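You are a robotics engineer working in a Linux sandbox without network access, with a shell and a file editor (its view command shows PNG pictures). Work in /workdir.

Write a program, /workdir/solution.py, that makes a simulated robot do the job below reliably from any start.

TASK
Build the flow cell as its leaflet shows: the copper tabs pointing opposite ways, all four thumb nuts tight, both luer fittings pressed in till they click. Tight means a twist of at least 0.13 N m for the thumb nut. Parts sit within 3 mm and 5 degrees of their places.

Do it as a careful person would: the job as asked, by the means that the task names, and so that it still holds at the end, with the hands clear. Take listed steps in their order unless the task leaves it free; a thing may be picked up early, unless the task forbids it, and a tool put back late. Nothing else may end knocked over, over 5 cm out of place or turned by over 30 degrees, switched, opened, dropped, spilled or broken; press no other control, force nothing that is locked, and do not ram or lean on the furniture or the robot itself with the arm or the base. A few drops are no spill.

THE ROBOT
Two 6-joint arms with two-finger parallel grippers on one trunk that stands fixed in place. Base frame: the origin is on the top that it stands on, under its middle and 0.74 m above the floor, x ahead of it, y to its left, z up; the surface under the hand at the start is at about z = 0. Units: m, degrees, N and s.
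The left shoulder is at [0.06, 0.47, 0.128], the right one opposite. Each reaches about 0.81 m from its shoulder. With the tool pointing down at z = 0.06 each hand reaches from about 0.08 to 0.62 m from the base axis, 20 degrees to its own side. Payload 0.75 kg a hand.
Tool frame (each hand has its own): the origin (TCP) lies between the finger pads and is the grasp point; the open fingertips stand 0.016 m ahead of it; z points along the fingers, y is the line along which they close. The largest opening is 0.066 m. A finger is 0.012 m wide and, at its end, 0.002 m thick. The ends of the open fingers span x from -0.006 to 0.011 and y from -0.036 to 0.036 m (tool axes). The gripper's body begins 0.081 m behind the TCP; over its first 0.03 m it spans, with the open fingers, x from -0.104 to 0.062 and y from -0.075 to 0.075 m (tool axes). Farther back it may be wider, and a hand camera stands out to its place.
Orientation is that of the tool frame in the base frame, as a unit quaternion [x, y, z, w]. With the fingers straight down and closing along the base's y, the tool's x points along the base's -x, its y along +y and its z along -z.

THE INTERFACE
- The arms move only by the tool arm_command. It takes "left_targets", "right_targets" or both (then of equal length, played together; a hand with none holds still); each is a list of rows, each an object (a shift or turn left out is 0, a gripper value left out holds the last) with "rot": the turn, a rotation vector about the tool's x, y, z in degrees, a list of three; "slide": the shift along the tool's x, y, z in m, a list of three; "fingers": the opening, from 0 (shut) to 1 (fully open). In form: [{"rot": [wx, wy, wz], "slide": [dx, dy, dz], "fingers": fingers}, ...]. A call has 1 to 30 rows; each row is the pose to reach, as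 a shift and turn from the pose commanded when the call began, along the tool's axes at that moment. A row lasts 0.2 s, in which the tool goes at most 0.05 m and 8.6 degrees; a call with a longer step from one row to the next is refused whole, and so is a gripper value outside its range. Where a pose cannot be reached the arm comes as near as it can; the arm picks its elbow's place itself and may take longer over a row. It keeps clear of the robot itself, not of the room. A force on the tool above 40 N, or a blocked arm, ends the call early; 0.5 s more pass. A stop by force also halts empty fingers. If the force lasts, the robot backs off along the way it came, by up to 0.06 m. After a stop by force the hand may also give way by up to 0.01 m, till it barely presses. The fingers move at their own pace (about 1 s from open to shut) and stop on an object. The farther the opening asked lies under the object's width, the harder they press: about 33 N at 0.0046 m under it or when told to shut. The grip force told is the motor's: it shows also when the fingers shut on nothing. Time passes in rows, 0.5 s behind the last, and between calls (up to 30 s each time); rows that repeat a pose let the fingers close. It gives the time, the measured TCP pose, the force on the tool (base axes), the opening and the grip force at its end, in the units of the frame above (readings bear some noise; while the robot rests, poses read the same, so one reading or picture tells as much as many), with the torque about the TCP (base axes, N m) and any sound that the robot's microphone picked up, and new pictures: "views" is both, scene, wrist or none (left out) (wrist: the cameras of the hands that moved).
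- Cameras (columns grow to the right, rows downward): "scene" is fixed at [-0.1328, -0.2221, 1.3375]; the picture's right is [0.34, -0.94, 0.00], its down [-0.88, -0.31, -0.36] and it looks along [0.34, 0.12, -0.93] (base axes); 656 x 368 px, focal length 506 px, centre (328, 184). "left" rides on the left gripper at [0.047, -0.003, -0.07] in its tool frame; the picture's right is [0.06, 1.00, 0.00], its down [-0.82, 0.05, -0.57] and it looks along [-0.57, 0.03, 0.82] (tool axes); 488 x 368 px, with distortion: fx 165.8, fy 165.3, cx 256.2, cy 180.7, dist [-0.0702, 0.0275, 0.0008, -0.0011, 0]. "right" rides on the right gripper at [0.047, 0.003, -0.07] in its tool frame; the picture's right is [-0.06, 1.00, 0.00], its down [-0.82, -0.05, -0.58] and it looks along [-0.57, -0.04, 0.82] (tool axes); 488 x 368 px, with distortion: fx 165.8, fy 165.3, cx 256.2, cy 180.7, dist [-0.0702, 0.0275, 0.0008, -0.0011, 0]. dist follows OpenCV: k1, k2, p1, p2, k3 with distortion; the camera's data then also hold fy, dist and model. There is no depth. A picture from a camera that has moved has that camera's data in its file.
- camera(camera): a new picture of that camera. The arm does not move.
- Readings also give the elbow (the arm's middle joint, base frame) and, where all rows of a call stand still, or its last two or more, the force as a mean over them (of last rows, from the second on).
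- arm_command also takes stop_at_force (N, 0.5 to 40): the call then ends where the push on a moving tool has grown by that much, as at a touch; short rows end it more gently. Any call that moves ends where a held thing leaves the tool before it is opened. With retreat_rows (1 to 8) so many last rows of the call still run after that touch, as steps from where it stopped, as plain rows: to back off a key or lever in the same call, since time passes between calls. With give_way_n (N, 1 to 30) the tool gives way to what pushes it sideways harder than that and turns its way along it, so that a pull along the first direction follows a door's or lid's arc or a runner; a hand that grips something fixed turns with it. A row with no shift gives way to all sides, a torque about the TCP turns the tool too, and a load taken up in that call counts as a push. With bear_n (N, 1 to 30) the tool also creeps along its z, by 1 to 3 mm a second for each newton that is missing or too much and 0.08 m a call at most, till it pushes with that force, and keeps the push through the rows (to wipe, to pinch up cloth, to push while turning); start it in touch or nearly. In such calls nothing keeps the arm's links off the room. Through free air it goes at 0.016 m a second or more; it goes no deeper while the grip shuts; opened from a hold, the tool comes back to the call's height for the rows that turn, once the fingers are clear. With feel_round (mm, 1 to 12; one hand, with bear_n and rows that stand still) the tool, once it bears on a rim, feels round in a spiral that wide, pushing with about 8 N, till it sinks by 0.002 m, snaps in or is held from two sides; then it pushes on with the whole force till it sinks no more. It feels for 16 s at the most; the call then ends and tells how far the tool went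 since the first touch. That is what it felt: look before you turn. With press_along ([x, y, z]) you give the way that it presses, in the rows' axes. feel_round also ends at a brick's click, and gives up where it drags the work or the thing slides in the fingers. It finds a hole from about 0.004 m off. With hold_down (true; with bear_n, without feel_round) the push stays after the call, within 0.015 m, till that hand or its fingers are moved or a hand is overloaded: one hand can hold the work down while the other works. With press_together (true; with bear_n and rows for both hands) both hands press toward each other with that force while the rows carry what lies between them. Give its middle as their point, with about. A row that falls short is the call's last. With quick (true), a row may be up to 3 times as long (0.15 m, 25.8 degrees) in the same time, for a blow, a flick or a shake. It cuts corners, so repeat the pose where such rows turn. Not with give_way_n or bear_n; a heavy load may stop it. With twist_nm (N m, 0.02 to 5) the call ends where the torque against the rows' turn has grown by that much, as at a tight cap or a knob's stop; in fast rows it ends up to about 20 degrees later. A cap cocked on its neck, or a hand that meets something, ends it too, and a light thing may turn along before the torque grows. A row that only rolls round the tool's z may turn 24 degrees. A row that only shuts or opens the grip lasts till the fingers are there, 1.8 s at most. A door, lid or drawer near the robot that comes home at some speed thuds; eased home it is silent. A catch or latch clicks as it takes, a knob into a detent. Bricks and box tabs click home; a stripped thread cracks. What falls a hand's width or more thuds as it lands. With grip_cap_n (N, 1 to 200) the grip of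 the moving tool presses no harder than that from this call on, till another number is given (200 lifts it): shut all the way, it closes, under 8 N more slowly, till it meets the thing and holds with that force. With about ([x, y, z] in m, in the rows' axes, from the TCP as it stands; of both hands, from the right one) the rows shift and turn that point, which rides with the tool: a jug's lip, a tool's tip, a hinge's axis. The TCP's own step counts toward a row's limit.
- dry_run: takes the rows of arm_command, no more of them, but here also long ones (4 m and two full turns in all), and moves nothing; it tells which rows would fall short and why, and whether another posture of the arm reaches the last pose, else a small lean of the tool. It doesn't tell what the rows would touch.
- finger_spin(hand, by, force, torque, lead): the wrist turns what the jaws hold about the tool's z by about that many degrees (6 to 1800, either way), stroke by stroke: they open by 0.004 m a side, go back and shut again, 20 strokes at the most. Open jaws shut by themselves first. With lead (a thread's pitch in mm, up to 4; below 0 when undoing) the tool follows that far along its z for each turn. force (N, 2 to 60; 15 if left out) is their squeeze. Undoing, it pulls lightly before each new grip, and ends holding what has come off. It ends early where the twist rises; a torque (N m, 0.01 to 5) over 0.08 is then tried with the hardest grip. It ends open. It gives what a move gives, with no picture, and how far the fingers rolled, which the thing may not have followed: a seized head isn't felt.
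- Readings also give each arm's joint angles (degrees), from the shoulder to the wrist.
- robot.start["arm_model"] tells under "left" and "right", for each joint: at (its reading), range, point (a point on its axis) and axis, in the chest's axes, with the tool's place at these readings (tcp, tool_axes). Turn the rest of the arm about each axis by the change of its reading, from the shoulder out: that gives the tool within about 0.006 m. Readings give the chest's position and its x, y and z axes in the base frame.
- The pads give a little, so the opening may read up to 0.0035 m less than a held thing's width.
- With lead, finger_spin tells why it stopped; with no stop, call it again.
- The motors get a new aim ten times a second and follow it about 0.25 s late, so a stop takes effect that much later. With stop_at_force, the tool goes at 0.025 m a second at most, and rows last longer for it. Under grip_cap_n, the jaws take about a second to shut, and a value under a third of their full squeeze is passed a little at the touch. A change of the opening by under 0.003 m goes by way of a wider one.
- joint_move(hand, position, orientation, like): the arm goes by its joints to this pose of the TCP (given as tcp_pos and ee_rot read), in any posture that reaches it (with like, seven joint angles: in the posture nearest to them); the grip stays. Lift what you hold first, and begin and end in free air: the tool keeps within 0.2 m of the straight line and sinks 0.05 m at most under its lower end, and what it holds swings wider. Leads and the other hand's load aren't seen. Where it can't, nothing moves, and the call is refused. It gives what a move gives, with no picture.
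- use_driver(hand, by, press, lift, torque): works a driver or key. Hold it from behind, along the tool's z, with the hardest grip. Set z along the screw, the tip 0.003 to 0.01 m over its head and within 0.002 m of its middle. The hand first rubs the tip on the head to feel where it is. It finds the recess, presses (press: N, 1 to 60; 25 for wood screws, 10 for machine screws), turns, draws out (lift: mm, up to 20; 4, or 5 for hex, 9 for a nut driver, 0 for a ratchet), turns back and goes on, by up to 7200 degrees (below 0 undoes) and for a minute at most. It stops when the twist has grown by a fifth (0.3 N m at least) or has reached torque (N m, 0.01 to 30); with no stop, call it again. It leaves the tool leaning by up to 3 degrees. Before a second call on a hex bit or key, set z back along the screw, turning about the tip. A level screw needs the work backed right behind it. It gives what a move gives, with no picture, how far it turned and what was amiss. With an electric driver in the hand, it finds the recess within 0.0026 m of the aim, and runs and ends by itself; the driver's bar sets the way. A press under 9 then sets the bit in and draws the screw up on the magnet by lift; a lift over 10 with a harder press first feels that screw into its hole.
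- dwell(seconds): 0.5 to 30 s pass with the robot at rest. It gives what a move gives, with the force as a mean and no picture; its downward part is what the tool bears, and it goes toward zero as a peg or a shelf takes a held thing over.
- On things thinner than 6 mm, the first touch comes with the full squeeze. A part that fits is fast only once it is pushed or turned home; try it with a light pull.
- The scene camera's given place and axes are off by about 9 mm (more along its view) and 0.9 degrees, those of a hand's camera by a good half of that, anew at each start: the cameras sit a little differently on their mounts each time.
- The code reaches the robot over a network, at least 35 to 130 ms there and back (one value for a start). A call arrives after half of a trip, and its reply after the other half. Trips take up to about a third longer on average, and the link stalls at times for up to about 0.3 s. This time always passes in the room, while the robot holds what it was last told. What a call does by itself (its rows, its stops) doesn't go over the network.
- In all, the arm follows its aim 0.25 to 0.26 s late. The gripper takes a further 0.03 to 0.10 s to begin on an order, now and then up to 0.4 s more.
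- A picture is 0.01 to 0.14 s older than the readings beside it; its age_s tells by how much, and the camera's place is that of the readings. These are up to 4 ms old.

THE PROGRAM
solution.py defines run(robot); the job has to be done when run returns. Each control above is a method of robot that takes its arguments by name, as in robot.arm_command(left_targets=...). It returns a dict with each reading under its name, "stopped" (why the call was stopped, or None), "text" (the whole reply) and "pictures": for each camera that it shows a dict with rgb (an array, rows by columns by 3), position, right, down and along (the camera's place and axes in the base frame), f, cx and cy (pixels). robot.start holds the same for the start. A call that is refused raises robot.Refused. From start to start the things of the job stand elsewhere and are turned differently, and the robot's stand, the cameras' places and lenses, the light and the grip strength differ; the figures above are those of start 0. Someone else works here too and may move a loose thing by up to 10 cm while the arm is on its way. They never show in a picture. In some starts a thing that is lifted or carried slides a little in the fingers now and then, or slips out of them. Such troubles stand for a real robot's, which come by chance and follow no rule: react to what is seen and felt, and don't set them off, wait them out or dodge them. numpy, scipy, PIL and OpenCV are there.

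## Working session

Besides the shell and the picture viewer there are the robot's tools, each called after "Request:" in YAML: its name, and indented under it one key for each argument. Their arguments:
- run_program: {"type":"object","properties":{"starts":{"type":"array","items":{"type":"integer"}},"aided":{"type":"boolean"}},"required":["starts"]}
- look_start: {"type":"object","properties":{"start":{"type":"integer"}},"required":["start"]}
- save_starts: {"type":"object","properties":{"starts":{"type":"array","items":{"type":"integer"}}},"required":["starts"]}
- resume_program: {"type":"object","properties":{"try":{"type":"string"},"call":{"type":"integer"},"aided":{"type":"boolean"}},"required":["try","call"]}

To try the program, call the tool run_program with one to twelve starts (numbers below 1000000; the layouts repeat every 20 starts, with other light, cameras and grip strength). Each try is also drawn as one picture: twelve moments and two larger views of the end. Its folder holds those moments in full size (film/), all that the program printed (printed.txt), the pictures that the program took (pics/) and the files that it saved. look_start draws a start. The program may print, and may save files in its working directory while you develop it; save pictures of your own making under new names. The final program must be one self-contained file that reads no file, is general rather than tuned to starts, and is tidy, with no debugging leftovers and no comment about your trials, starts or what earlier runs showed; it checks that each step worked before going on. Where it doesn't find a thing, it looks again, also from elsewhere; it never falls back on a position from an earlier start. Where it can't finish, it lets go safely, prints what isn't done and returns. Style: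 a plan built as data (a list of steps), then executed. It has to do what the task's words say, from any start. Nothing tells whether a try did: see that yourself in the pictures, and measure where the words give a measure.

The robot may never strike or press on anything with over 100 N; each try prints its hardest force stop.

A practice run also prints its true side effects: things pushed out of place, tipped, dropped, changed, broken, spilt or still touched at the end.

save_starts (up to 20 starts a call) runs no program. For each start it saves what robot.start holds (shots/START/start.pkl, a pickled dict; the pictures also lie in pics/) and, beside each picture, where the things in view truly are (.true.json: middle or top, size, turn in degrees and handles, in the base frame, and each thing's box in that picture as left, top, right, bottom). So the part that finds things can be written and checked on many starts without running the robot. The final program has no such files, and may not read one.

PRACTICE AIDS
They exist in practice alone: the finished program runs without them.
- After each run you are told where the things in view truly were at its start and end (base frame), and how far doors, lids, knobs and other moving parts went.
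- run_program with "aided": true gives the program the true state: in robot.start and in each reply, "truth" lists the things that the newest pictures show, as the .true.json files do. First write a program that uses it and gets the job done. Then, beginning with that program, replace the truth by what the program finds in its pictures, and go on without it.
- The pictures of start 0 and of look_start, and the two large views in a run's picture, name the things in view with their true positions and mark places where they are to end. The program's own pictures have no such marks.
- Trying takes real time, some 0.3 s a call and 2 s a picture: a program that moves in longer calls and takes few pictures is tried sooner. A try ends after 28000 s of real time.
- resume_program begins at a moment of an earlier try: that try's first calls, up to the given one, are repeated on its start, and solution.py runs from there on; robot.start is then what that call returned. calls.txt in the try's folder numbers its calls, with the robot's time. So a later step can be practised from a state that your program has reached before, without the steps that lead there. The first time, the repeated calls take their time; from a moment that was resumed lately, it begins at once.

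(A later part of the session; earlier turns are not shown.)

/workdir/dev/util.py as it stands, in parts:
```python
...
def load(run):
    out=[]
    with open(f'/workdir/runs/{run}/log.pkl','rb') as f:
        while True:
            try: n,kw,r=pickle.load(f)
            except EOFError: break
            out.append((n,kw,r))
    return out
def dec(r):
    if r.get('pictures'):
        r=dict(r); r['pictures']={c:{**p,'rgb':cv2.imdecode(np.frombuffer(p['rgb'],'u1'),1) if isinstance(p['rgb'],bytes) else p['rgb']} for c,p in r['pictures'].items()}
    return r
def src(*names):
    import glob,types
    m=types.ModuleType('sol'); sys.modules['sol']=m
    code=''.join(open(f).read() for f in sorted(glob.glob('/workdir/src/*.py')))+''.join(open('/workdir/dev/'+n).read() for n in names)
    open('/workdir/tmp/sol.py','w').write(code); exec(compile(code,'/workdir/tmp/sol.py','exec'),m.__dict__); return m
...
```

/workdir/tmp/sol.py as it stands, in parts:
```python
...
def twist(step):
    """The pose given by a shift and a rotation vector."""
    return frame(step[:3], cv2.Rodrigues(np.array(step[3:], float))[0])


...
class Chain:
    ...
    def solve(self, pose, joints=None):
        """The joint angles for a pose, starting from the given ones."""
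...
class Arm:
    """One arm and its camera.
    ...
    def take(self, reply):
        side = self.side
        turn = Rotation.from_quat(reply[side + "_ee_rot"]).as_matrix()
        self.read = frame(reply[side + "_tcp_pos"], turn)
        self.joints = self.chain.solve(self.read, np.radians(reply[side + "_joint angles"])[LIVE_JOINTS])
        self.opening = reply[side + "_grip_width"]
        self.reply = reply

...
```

```bash
cd /workdir && sed -n '1,/SAVED 93/p' runs/009_start0/trace.txt | grep -v "None stops so far" | cut -c1-190 | sed -n '20,200p'; cd dev; python3 fits.py 009_start0 83-93 - 3 600
```

```text
   # 18 camera left
   load 0.96 146 [ 0.2  0.5  0.1  0.1  0.  -0. ]
   hold [ 0.4 -0.   0.1 -0.  -0.  -0.1]
   # 20 camera left
   load 0.99 147 [-0.1  0.  -0.1  0.1 -0.  -0.1]
   learn cell 0.93 125 innov [-0.8 -0.6 -0.9 -0.6 -0.2  1.2] offs [ 0.3 -0.2 -0.  -3.   0.1 -0.4] sd [0.2 0.3 0.6 0.3 0.2 0.2]
    cell [309.4 -25.1  -0.1 -88.8   0.4]
   # 22 camera left
   load 0.96 147 [ 0.1 -0.1 -0.1 -0.  -0.1  0. ]
   learn cell 0.98 37 innov [-1.5  1.1  1.8  0.2 -0.1 -0.1] offs [ 0.3 -0.1  0.2 -2.7  0.2 -2. ] sd [0.1 0.1 0.5 0.3 0.3 0.1]
    cell [309.1 -23.   -0.  -90.4   0.4]
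   settle 0 [3.1 0.8 2.1] 0.3
   settle 1 [-1.1  0.1 -0. ] 0.2
   settle 2 [0.8 0.9 1.5] 0.2
   settle 3 [2.4 2.  0.2] 0.1
   settle 4 [-0.1 -0.8  0.2] -0.2
   settle 5 [ 0.6 -0.3 -0.1] -0.3
   settle 6 [-1.2 -0.7 -0.9] 0.2
   settle 7 [ 0.4 -1.5  1.6] 0.2
   # 31 camera left
   load 0.5 158 [ 0.1  0.4 -2.3 -0.3  3.5 -0.2]
   learn cell 0.99 31 innov [ 0.2  0.1  0.1 -0.   0.  -0. ] offs [ 0.  -0.1  0.2 -2.8  0.1 -1.9] sd [0.1 0.1 0.3 0.3 0.3 0.1]
    cell [311.8 -22.1  -0.1 -90.1   0.4]
   miss [-1.1 -0.3  1.5 -0.1 -0.2  0.2]
   settle 0 [-0.2 -0.8 -2.6] -0.3
   settle 1 [-1.2  1.   1.2] 0.3
   settle 2 [ 0.3  1.2 -0.5] -0.2
   settle 3 [-0.2  0.4 -0.5] 0.0
   # 36 camera left
   load 0.51 158 [ 0.2  0.6 -2.1 -0.   3.3 -0.3]
   learn cell 1.0 30 innov [-0.2 -0.  -0.  -0.   0.   0. ] offs [ 0.  -0.1  0.1 -2.8  0.1 -1.9] sd [0.1 0.1 0.3 0.2 0.3 0.1]
    cell [311.7 -22.2  -0.  -90.1   0.4]
   miss [ 0.5  0.7 -2.6 -0.2  3.2 -0.3]
   settle 0 [ 0.1  0.5 -0.6] 0.1
   # 38 camera left
   load 0.53 158 [-0.1 -0.2 -0.1 -0.1  0.4  0.1]
   learn cell 1.0 31 innov [ 0.  -0.   0.1  0.   0.   0. ] offs [ 0.  -0.1  0.1 -2.8  0.1 -1.8] sd [0.1 0.1 0.4 0.2 0.2 0.1]
    cell [311.7 -22.2  -0.  -90.    0.4]
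   miss [ 0.5 -0.3 -0.8 -0.2  0.2  0.2]
   force [0.5, -0.2, 1.7] at [-1.  -0.   6.9 -0.3  0.5 -0.4]
   # 42 camera left
   learn cell 0.96 197 innov [-0.2 -0.2 -0.1  0.2  0.3 -0.1] offs [ 0.  -0.1  0.1 -2.7  0.1 -1.8] sd [0.1 0.1 0.3 0.2 0.2 0.1]
    cell [311.6 -22.3  -0.1 -90.1   0.2]
      truth cell base [0.305, -0.03, 0.041] -90.0 0 [0.0, 0.082]
      truth copper collector [0.305, -0.021, 0.025] 90.0 0 [0.024, 0.026]
SAVED 42
STEP graphite right 0.05 180 -0.0 0 call 42
   # 45 camera right
   learn graphite 1.0 162 innov [-0.3  0.2 -0.5 -0.  -0.1  0.5] offs [-0.  -0.  -0.   0.  -0.   0.2] sd [0.1 0.1 0.5 0.9 0.7 0.2]
    graphite [ 142.1 -189.5   15.   -83.7    0. ]
   # 47 camera right
   learn graphite 0.93 162 innov [-0.9  0.1  0.1 -0.2 -0.8  0. ] offs [-0.1 -0.2  0.1  0.2 -1.  -0.2] sd [0.1 0.1 0.2 0.4 0.3 0.1]
    graphite [ 142.7 -185.3   15.   -83.5    0.1]
   settle 0 [2.2 0.7 0.5] 0.3
   settle 1 [0.7 0.3 0.2] -0.1
   # 50 camera right
   learn graphite 0.94 146 innov [-0.2  0.2  0.2 -0.1 -0.2  0. ] offs [-0.  -0.   0.   0.2 -1.2  0.2] sd [0.1 0.1 0.2 0.3 0.2 0.1]
    graphite [ 143.  -183.9   15.   -83.7    0.1]
   at grip [ 0.2 -0.6  0.2 -0.1  0.2 -0.1]
   width 0.0569 33.2
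   # 54 camera right
   load 0.93 132 [-0.1  0.4 -0.2  0.1  0.4 -0.1]
   hold [-0.3  0.   0.2  0.2  0.3 -0.1]
   # 56 camera right
   load 0.89 132 [ 0.1  0.  -0.  -0.   0.1 -0. ]
   learn cell 0.9 107 innov [-1.4 -0.4 -0.8 -0.1  0.3  0.7] offs [-0.  -0.2  0.1  0.1 -1.1  0.7] sd [0.1 0.4 0.7 0.4 0.2 0.2]
    cell [308.5 -28.7  -0.2 -89.9   0.3]
   # 58 camera right
   load 0.86 132 [-0.  -0.   0.   0.3 -0.1  0. ]
   learn cell 0.97 47 innov [ 0.1 -0.9  0.5 -0.2  0.   0. ] offs [-0.1 -0.  -0.1  0.1 -1.2  1. ] sd [0.1 0.2 0.6 0.3 0.2 0.1]
    cell [308.7 -27.8  -0.1 -90.2   0.5]
   settle 0 [-1.   0.2 -0.3] 0.3
   settle 1 [-1.2  1.3  1.6] -0.1
   settle 2 [-0.2  0.9  1.1] 0.1
   settle 3 [ 0.1  0.5 -0.2] 0.1
   # 63 camera right
   load 0.87 132 [ 0.2  0.  -0.   0.  -0.1 -0.1]
   learn cell 0.99 43 innov [-0.1  0.1  0.3 -0.   0.  -0. ] offs [-0.   0.  -0.1  0.1 -1.3  1. ] sd [0.1 0.2 0.4 0.3 0.2 0.1]
    cell [308.7 -27.6  -0.1 -90.2   0.5]
   miss [-0.3 -0.  -0.6 -0.  -0.1  0.1]
   force [0.0, 1.2, 1.8] at [ 0.8 -0.1  4.1  0.1  0.1  0. ]
   # 67 camera right
   learn cell 0.9 180 innov [ 0.3  0.2  0.4  0.2 -0.  -0.1] offs [-0.   0.1 -0.1  0.1 -1.2  1. ] sd [0.1 0.1 0.3 0.2 0.3 0.1]
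    cell [308.5 -27.9   0.  -90.3   0.4]
      truth cell base [0.305, -0.03, 0.041] -90.0 0 [0.0, 0.082]
      truth copper collector [0.305, -0.021, 0.025] 90.0 0 [0.024, 0.026]
      truth graphite electrode [0.305, -0.031, 0.029] -90.0 0 [0.026, 0.031]
SAVED 67
STEP gasket left 0.32 0 -0.0 20 call 67
   # 70 camera left
   learn gasket 1.0 168 innov [ 0.1 -0.7 -0.3 -0.   0.2 -0.2] offs [ 0.  -0.1  0.1 -2.7  0.  -1.8] sd [0.1 0.1 0.3 0.4 0.3 0.2]
    gasket [339.7 126.6  15.  -83.2   0.1]
   # 72 camera left
   learn gasket 1.0 176 innov [-0.2 -0.2  0.2  0.  -0.   0. ] offs [-0.  -0.  -0.  -2.7  0.1 -1.6] sd [0.1 0.1 0.2 0.3 0.2 0.1]
    gasket [339.6 126.6  15.1 -83.    0.2]
   settle 0 [ 0.7 -1.2  1.3] -0.0
   settle 1 [-1.4 -0.7  0.5] -0.2
   settle 2 [-1.1 -0.8  0.6] -0.2
   settle 3 [-0.2  1.2 -0.4] 0.1
   settle 4 [ 0.9 -0.3  0.7] -0.0
   # 78 camera left
   learn gasket 1.0 176 innov [-0.  -0.1  0.1  0.  -0.   0.1] offs [-0.   0.  -0.1 -2.7  0.1 -1.4] sd [0.1 0.1 0.1 0.2 0.1 0.1]
    gasket [339.6 126.5  15.1 -82.8   0.2]
   at grip [-0.7  1.3 -0.5  0.2  0.  -0. ]
   width 0.0567 32.8
   # 82 camera left
   load 0.86 160 [-0.3  1.8  1.7  4.3 -0.2  0.4]
   hold [-0.3  0.   1.3  4.5 -0.2  0.1]
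   # 84 camera left
   load 0.92 160 [ 0.  -0.  -0.1 -0.  -0.1  0. ]
   learn cell 0.74 67 innov [-1.4  0.9  1.1 -0.1 -0.4  1. ] offs [ 0.   0.1 -0.  -2.8  0.1 -1.4] sd [0.3 0.5 0.8 0.3 0.3 0.1]
    cell [312.2 -17.    0.1 -89.3   0.3]
   # 86 camera left
   load 0.9 160 [ 0.1  0.  -0.1  0.1 -0.  -0. ]
   learn cell 0.54 49 innov [-0.9 -0.  -1.2 -0.1  0.1  0. ] offs [ 0.   0.1 -0.2 -2.8  0.2 -1.6] sd [0.4 0.1 0.3 0.2 0.3 0.2]
    cell [312.5 -16.9   0.1 -89.5   0.3]
   settle 0 [2.1 1.3 1.3] 0.1
   settle 1 [ 0.4  0.2 -0.4] 0.1
   # 89 camera left
   load 0.91 160 [-0.   0.  -0.   0.   0.1  0. ]
   learn cell 0.56 41 innov [-0.1 -0.1 -0.   0.   0.  -0.1] offs [ 0.   0.1 -0.2 -2.7  0.2 -1.6] sd [0.4 0.1 0.3 0.2 0.3 0.2]
    cell [312.5 -16.8   0.1 -89.6   0.3]
   miss [-0.2  0.5 -0.3  0.3  0.   0.1]
   # 90 arm_command stopped in row 11 (left hand): the force on the tool passed its limit at 43 N (the readings are from after the stop); the commanded pose is now the measured one stops so 
   force [-1.2, 2.7, 0.4] at [ 4.5  1.7 49.2  0.9 -2.8  0.2]
   # 93 camera left
   NOT SEEN cell 0.2541158247652506 135.55
    cell [312.5 -16.8   0.1 -89.6   0.3]
      truth cell base [0.305, -0.03, 0.041] -90.0 0 [0.0, 0.082]
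      truth copper collector [0.305, -0.021, 0.025] 90.0 0 [0.024, 0.026]
      truth graphite electrode [0.305, -0.031, 0.029] -90.0 0 [0.026, 0.031]
      truth gasket [0.308, -0.027, 0.083] -90.0 0 [0.082, 0.084]
SAVED 93
```

View /workdir/tmp/a.png

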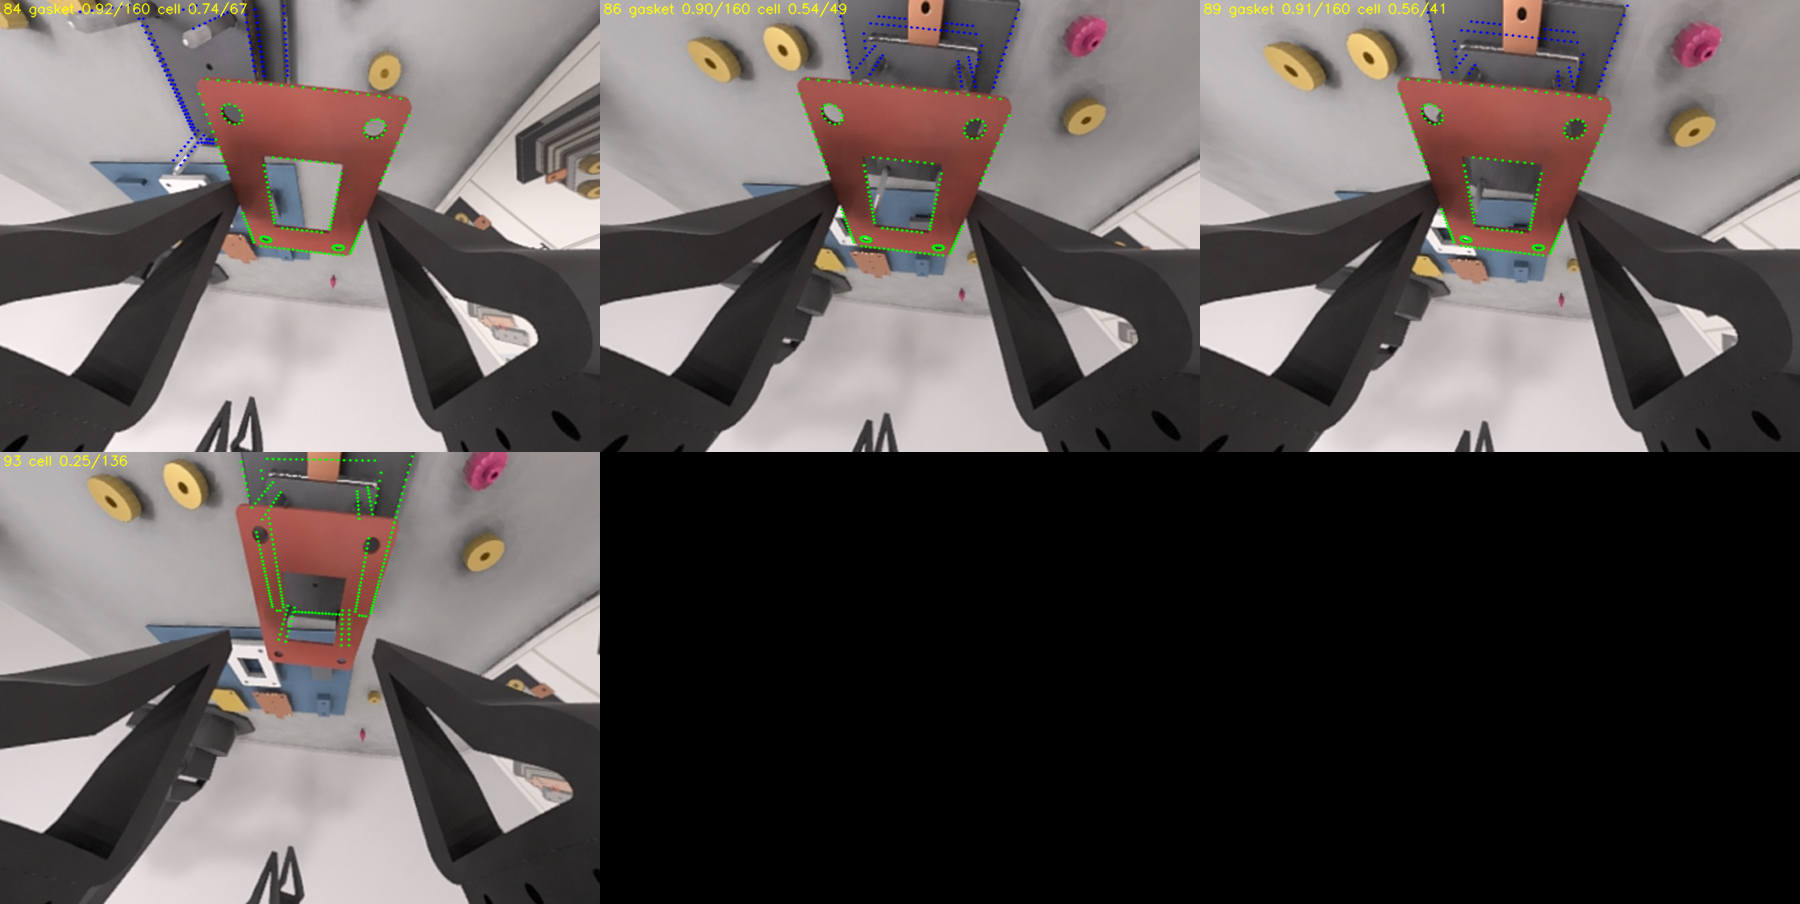

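```bash
cd /workdir/dev && cat > t3.py <<'E'
from util import *
m=src()
np.set_printoptions(precision=2,suppress=True,linewidth=200)
L=load(sys.argv[1]); lo,hi=int(sys.argv[2]),int(sys.argv[3])
class R: start=dec(L[0][2])
A={s:m.Arm(R,s) for s in('left','right')}
t0=0
for i,(n,kw,r) in enumerate(L[1:],1):
    for s,a in A.items():
        rows=kw.get(s+'_targets')
        if not rows: continue
        j0=a.joints; c0=a.chain.solve(a.aim,a.joints)
        a.take(r); aims=[a.aim@m.twist(np.r_[x.get('slide',(0,0,0)),np.radians(x.get('rot',(0,0,0)))]) for x in rows]
        a.aim=a.read if r['stopped'] else aims[-1]
        c=a.chain.solve(a.aim,a.joints); cm=a.chain.solve(aims[0],a.joints)
        if lo<=i<=hi: print(i,s[0],len(rows),'dt',round(r['clock']-t0,1),'q',np.degrees(a.joints),'q-c',np.degrees(a.joints-c),'run',np.degrees(c-cm))
    t0=r.get('clock',t0)
E
python3 t3.py 009_start0 21 88; python3 fits.py 009_start0 22,31,36 - 3 600
```

```text
21 l 5 dt 2.2 q [ 61.46  36.29  58.98   7.5   76.12 -27.31] q-c [ 0.03  1.1   0.07 -0.36 -0.09 -0.13] run [  4.42 -10.12  19.33  -0.1  -10.82   4.3 ]
23 l 6 dt 1.9 q [ 60.8   36.14  61.34   7.9   73.08 -28.07] q-c [-0.34 -0.16 -0.42 -0.12  0.06 -0.16] run [ 1.2   1.7   2.24 -0.81 -1.89  0.92]
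24 l 6 dt 1.8 q [ 61.22  36.31  61.39   7.89  73.4  -27.72] q-c [-0.09 -0.15 -0.4  -0.36  0.24  0.25] run [ 1.2   1.7   2.24 -0.81 -1.89  0.92]
25 l 6 dt 1.7 q [ 60.98  36.15  61.42   7.97  73.32 -27.98] q-c [-0.26 -0.33 -0.35 -0.4   0.22  0.16] run [ 1.2   1.7   2.24 -0.81 -1.89  0.92]
26 l 6 dt 1.8 q [ 60.64  36.07  61.83   8.38  72.94 -28.45] q-c [-0.6  -0.46  0.07 -0.06 -0.13 -0.26] run [ 1.2   1.7   2.24 -0.81 -1.89  0.92]
27 l 6 dt 1.8 q [ 61.02  36.38  61.28   8.34  73.15 -28.36] q-c [-0.34 -0.23 -0.34 -0.04 -0.02 -0.26] run [ 1.2   1.7   2.24 -0.81 -1.89  0.92]
28 l 6 dt 1.7 q [ 60.91  36.46  61.2    8.4   73.28 -28.55] q-c [-0.45 -0.14 -0.45  0.06  0.08 -0.52] run [ 1.2   1.7   2.24 -0.81 -1.89  0.92]
29 l 6 dt 1.8 q [ 61.25  36.31  61.6    7.94  72.94 -27.75] q-c [-0.14 -0.26 -0.1  -0.34 -0.25  0.16] run [ 1.2   1.7   2.24 -0.81 -1.89  0.92]
30 l 6 dt 1.8 q [ 61.12  36.76  60.31   7.99  74.01 -27.76] q-c [-0.21  0.18 -1.31 -0.36  0.73  0.27] run [ 1.2   1.7   2.24 -0.81 -1.89  0.92]
32 l 6 dt 1.9 q [ 61.03  36.82  60.99   8.32  73.37 -28.42] q-c [-0.26  0.28 -0.79 -0.12  0.21 -0.25] run [ 1.2   1.7   2.25 -0.81 -1.89  0.92]
33 l 6 dt 1.8 q [ 61.14  36.2   61.34   8.03  73.64 -27.64] q-c [-0.13 -0.03 -0.6  -0.34  0.49  0.32] run [ 1.2   1.7   2.25 -0.81 -1.89  0.92]
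34 l 6 dt 1.8 q [ 60.9   36.31  61.5    8.31  73.27 -28.48] q-c [-0.32 -0.01 -0.39 -0.13  0.24 -0.3 ] run [ 1.2   1.7   2.25 -0.81 -1.89  0.92]
35 l 6 dt 1.7 q [ 61.08  36.35  61.42   8.01  73.22 -28.07] q-c [-0.17 -0.   -0.38 -0.41  0.16  0.02] run [ 1.2   1.7   2.25 -0.81 -1.89  0.92]
37 l 6 dt 1.9 q [ 61.61  39.19  55.7    6.29  79.09 -26.54] q-c [-0.2   0.13 -0.58 -0.4   0.41  0.05] run [ 1.2   1.7   2.42 -0.86 -1.96  1.03]
39 l 13 dt 3.4 q [ 61.7   41.4   62.23   6.58  70.03 -27.65] q-c [-0.19 -0.35 -0.24 -0.59 -0.07  0.29] run [ 0.07  2.53  5.56  0.19 -7.84 -0.65]
40 l 3 dt 1.3 q [ 61.69  41.62  62.25   6.69  70.13 -27.7 ] q-c [-0.19 -0.13 -0.22 -0.48  0.03  0.24] run [0. 0. 0. 0. 0. 0.]
41 l 8 dt 2.2 q [ 61.74  38.68  52.07   6.52  83.28 -27.11] q-c [-0.16  0.93  1.34 -0.33 -0.59 -0.31] run [ 0.   -2.   -9.95 -0.17 11.93  0.81]
43 l 17 dt 4.4 q [ 11.17 -22.86 107.85   3.97  93.56  -7.57] q-c [-0.19 -0.31  1.37  0.88 -0.67 -0.37] run [-50.58 -61.13  57.61  -3.8    8.34  19.79]
44 r 14 dt 3.5 q [ 74.88  -6.95 119.55  -0.63  67.6  -20.92] q-c [-0.13 -0.52 -0.18 -0.46 -0.08  0.02] run [ 57.23  17.53   8.18  -0.74 -24.51 -11.06]
46 r 4 dt 1.6 q [ 74.14  -2.91 125.55  -0.51  57.6  -22.28] q-c [ 0.45 -0.51 -0.34 -0.59  0.12  0.63] run [-0.6   2.77  4.02  0.38 -6.81 -1.1 ]
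48 r 6 dt 1.9 q [ 74.06   0.98 126.89  -0.74  53.09 -22.34] q-c [ 0.23 -0.47 -0.51 -0.71  0.2   0.52] run [-1.2   2.35  1.67  0.9  -2.28 -1.26]
49 r 6 dt 1.7 q [ 74.21   0.77 127.23  -0.55  52.76 -21.98] q-c [ 0.33 -0.57 -0.41 -0.95 -0.01  0.87] run [-1.2   2.35  1.67  0.9  -2.28 -1.26]
51 r 4 dt 1.6 q [ 73.99   2.91 127.81  -0.18  50.65 -22.58] q-c [ 0.16 -0.37 -0.59 -0.73  0.32  0.47] run [-0.07  1.34  0.48  0.24 -1.56 -0.28]
52 r 3 dt 1.3 q [ 73.96   2.77 128.07  -0.04  50.23 -22.71] q-c [ 0.12 -0.51 -0.34 -0.59 -0.1   0.35] run [0. 0. 0. 0. 0. 0.]
53 r 6 dt 1.8 q [ 73.92  -2.54 125.05   0.03  58.15 -22.95] q-c [ 0.24  0.29  0.71 -0.66 -0.35  0.4 ] run [-0.   -3.87 -2.75 -0.01  6.62  0.01]
55 r 12 dt 3.1 q [ 68.35  27.39  70.12   0.49  85.18 -22.32] q-c [ 0.16  0.04 -0.15 -0.35  0.31  0.21] run [ -6.06  32.59 -51.97   0.09  22.07   0.4 ]
57 r 5 dt 2.0 q [ 60.42  33.35  62.14   0.45  86.32 -30.8 ] q-c [ 0.04  0.19 -0.07 -0.19  0.45  0.31] run [-5.71  4.34 -5.88 -0.19  0.88 -6.04]
59 r 6 dt 2.0 q [ 60.62  33.42  65.51   0.68  82.82 -30.9 ] q-c [ 0.24 -0.11 -0.4  -0.37  0.05  0.24] run [-1.2   1.7   2.21 -0.89 -1.9  -1.26]
60 r 6 dt 1.7 q [ 60.55  33.57  64.9    1.05  83.3  -30.6 ] q-c [ 0.25 -0.01 -0.88  0.04  0.45  0.35] run [-1.2   1.7   2.21 -0.89 -1.9  -1.26]
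61 r 6 dt 1.8 q [ 60.48  33.64  64.87   0.93  83.29 -30.83] q-c [ 0.18  0.1  -1.09  0.1   0.59  0.15] run [-1.2   1.7   2.21 -0.89 -1.9  -1.26]
62 r 6 dt 1.8 q [ 60.52  33.6   65.19   0.68  82.96 -30.75] q-c [ 0.21  0.1  -0.92 -0.06  0.36  0.17] run [-1.2   1.7   2.21 -0.89 -1.9  -1.26]
64 r 13 dt 3.4 q [ 60.5   36.02  71.8    0.75  73.68 -30.9 ] q-c [ 0.18 -0.34 -0.46 -0.09  0.22  0.15] run [ 0.02  2.62  5.63  0.06 -8.35 -0.06]
65 r 3 dt 1.3 q [ 60.45  36.01  71.91   0.75  73.59 -30.95] q-c [ 0.12 -0.36 -0.35 -0.09  0.13  0.1 ] run [0. 0. 0. 0. 0. 0.]
66 r 8 dt 2.2 q [ 60.47  32.86  61.9    0.59  87.13 -30.75] q-c [ 0.23  1.57 -0.25 -0.23  0.47 -0.42] run [ 0.   -2.86 -8.54 -0.03 11.4   0.16]
68 r 15 dt 4.1 q [ 11.51 -22.79 108.61   0.69  94.56  -9.57] q-c [-0.06  0.01  1.06  0.68 -0.38 -0.04] run [-49.27 -54.14  47.6   -0.68   5.94  20.78]
69 l 15 dt 3.6 q [ 46.95   9.96 100.88  17.62  53.8  -41.56] q-c [-0.17 -0.38 -0.73 -0.41  0.33  0.44] run [ 30.14  31.89  -7.61  13.22 -36.79 -34.98]
71 l 4 dt 1.6 q [ 45.35  13.73 106.25  20.56  45.01 -47.07] q-c [ 0.26 -0.27 -0.52  0.22 -0.05 -0.09] run [-1.07  2.53  3.77  1.55 -5.79 -3.51]
73 l 6 dt 1.9 q [ 45.35  16.17 108.43  21.41  40.95 -48.77] q-c [ 0.22 -0.33 -0.59  0.01  0.26 -0.  ] run [-1.2   2.16  1.5   0.91 -1.83 -1.47]
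74 l 6 dt 1.8 q [ 45.5   16.02 108.82  21.47  40.81 -48.88] q-c [ 0.34 -0.43 -0.5   0.21  0.33 -0.2 ] run [-1.2   2.16  1.5   0.91 -1.83 -1.47]
75 l 6 dt 1.7 q [ 45.61  15.99 108.84  21.12  40.64 -48.55] q-c [ 0.49 -0.49 -0.47 -0.05  0.21  0.05] run [-1.2   2.16  1.5   0.91 -1.83 -1.47]
76 l 6 dt 1.8 q [ 45.25  16.06 108.92  21.35  40.81 -48.74] q-c [ 0.2  -0.45 -0.37  0.15  0.37 -0.11] run [-1.2   2.16  1.5   0.91 -1.83 -1.47]
77 l 6 dt 1.8 q [ 45.36  16.14 108.59  21.12  40.79 -48.61] q-c [ 0.27 -0.39 -0.66 -0.05  0.39  0.  ] run [-1.2   2.16  1.5   0.91 -1.83 -1.47]
79 l 4 dt 1.5 q [ 45.24  17.72 109.23  22.26  38.87 -49.93] q-c [ 0.11 -0.26 -0.94  0.15  0.74 -0.2 ] run [ 0.04  0.96  0.69  0.7  -1.56 -0.79]
80 l 3 dt 1.5 q [ 45.16  17.68 109.37  22.3   38.65 -49.75] q-c [ 0.04 -0.3  -0.8   0.19  0.51 -0.02] run [0. 0. 0. 0. 0. 0.]
81 l 6 dt 1.8 q [ 44.98  13.44 107.34  19.79  44.51 -46.31] q-c [ 0.1   0.7   0.78  0.29 -0.34 -0.57] run [ 0.   -3.28 -2.24 -1.86  5.24  2.53]
83 l 11 dt 2.9 q [ 51.79  43.59  44.1   18.37  79.79 -37.23] q-c [ 0.33  0.78 -1.35 -0.22  0.96  0.57] run [  6.16  32.21 -59.45   0.24  30.37   6.23]
85 l 5 dt 2.0 q [ 57.42  30.59  70.46  18.08  65.38 -34.61] q-c [-0.17  1.23 -0.6  -0.29  0.23 -0.37] run [ 4.24 -9.23 17.84  0.01 -9.73  2.29]
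87 l 6 dt 1.9 q [ 57.12  30.73  72.8   18.42  62.52 -35.6 ] q-c [-0.32 -0.41 -0.5  -0.49  0.12  0.37] run [ 1.2   1.7   1.99  0.9  -1.76 -1.26]
88 l 6 dt 1.7 q [ 57.24  30.94  72.78  18.71  62.5  -35.61] q-c [-0.26 -0.45 -0.33 -0.63 -0.13  0.42] run [ 1.2   1.7   1.99  0.9  -1.76 -1.26]
```

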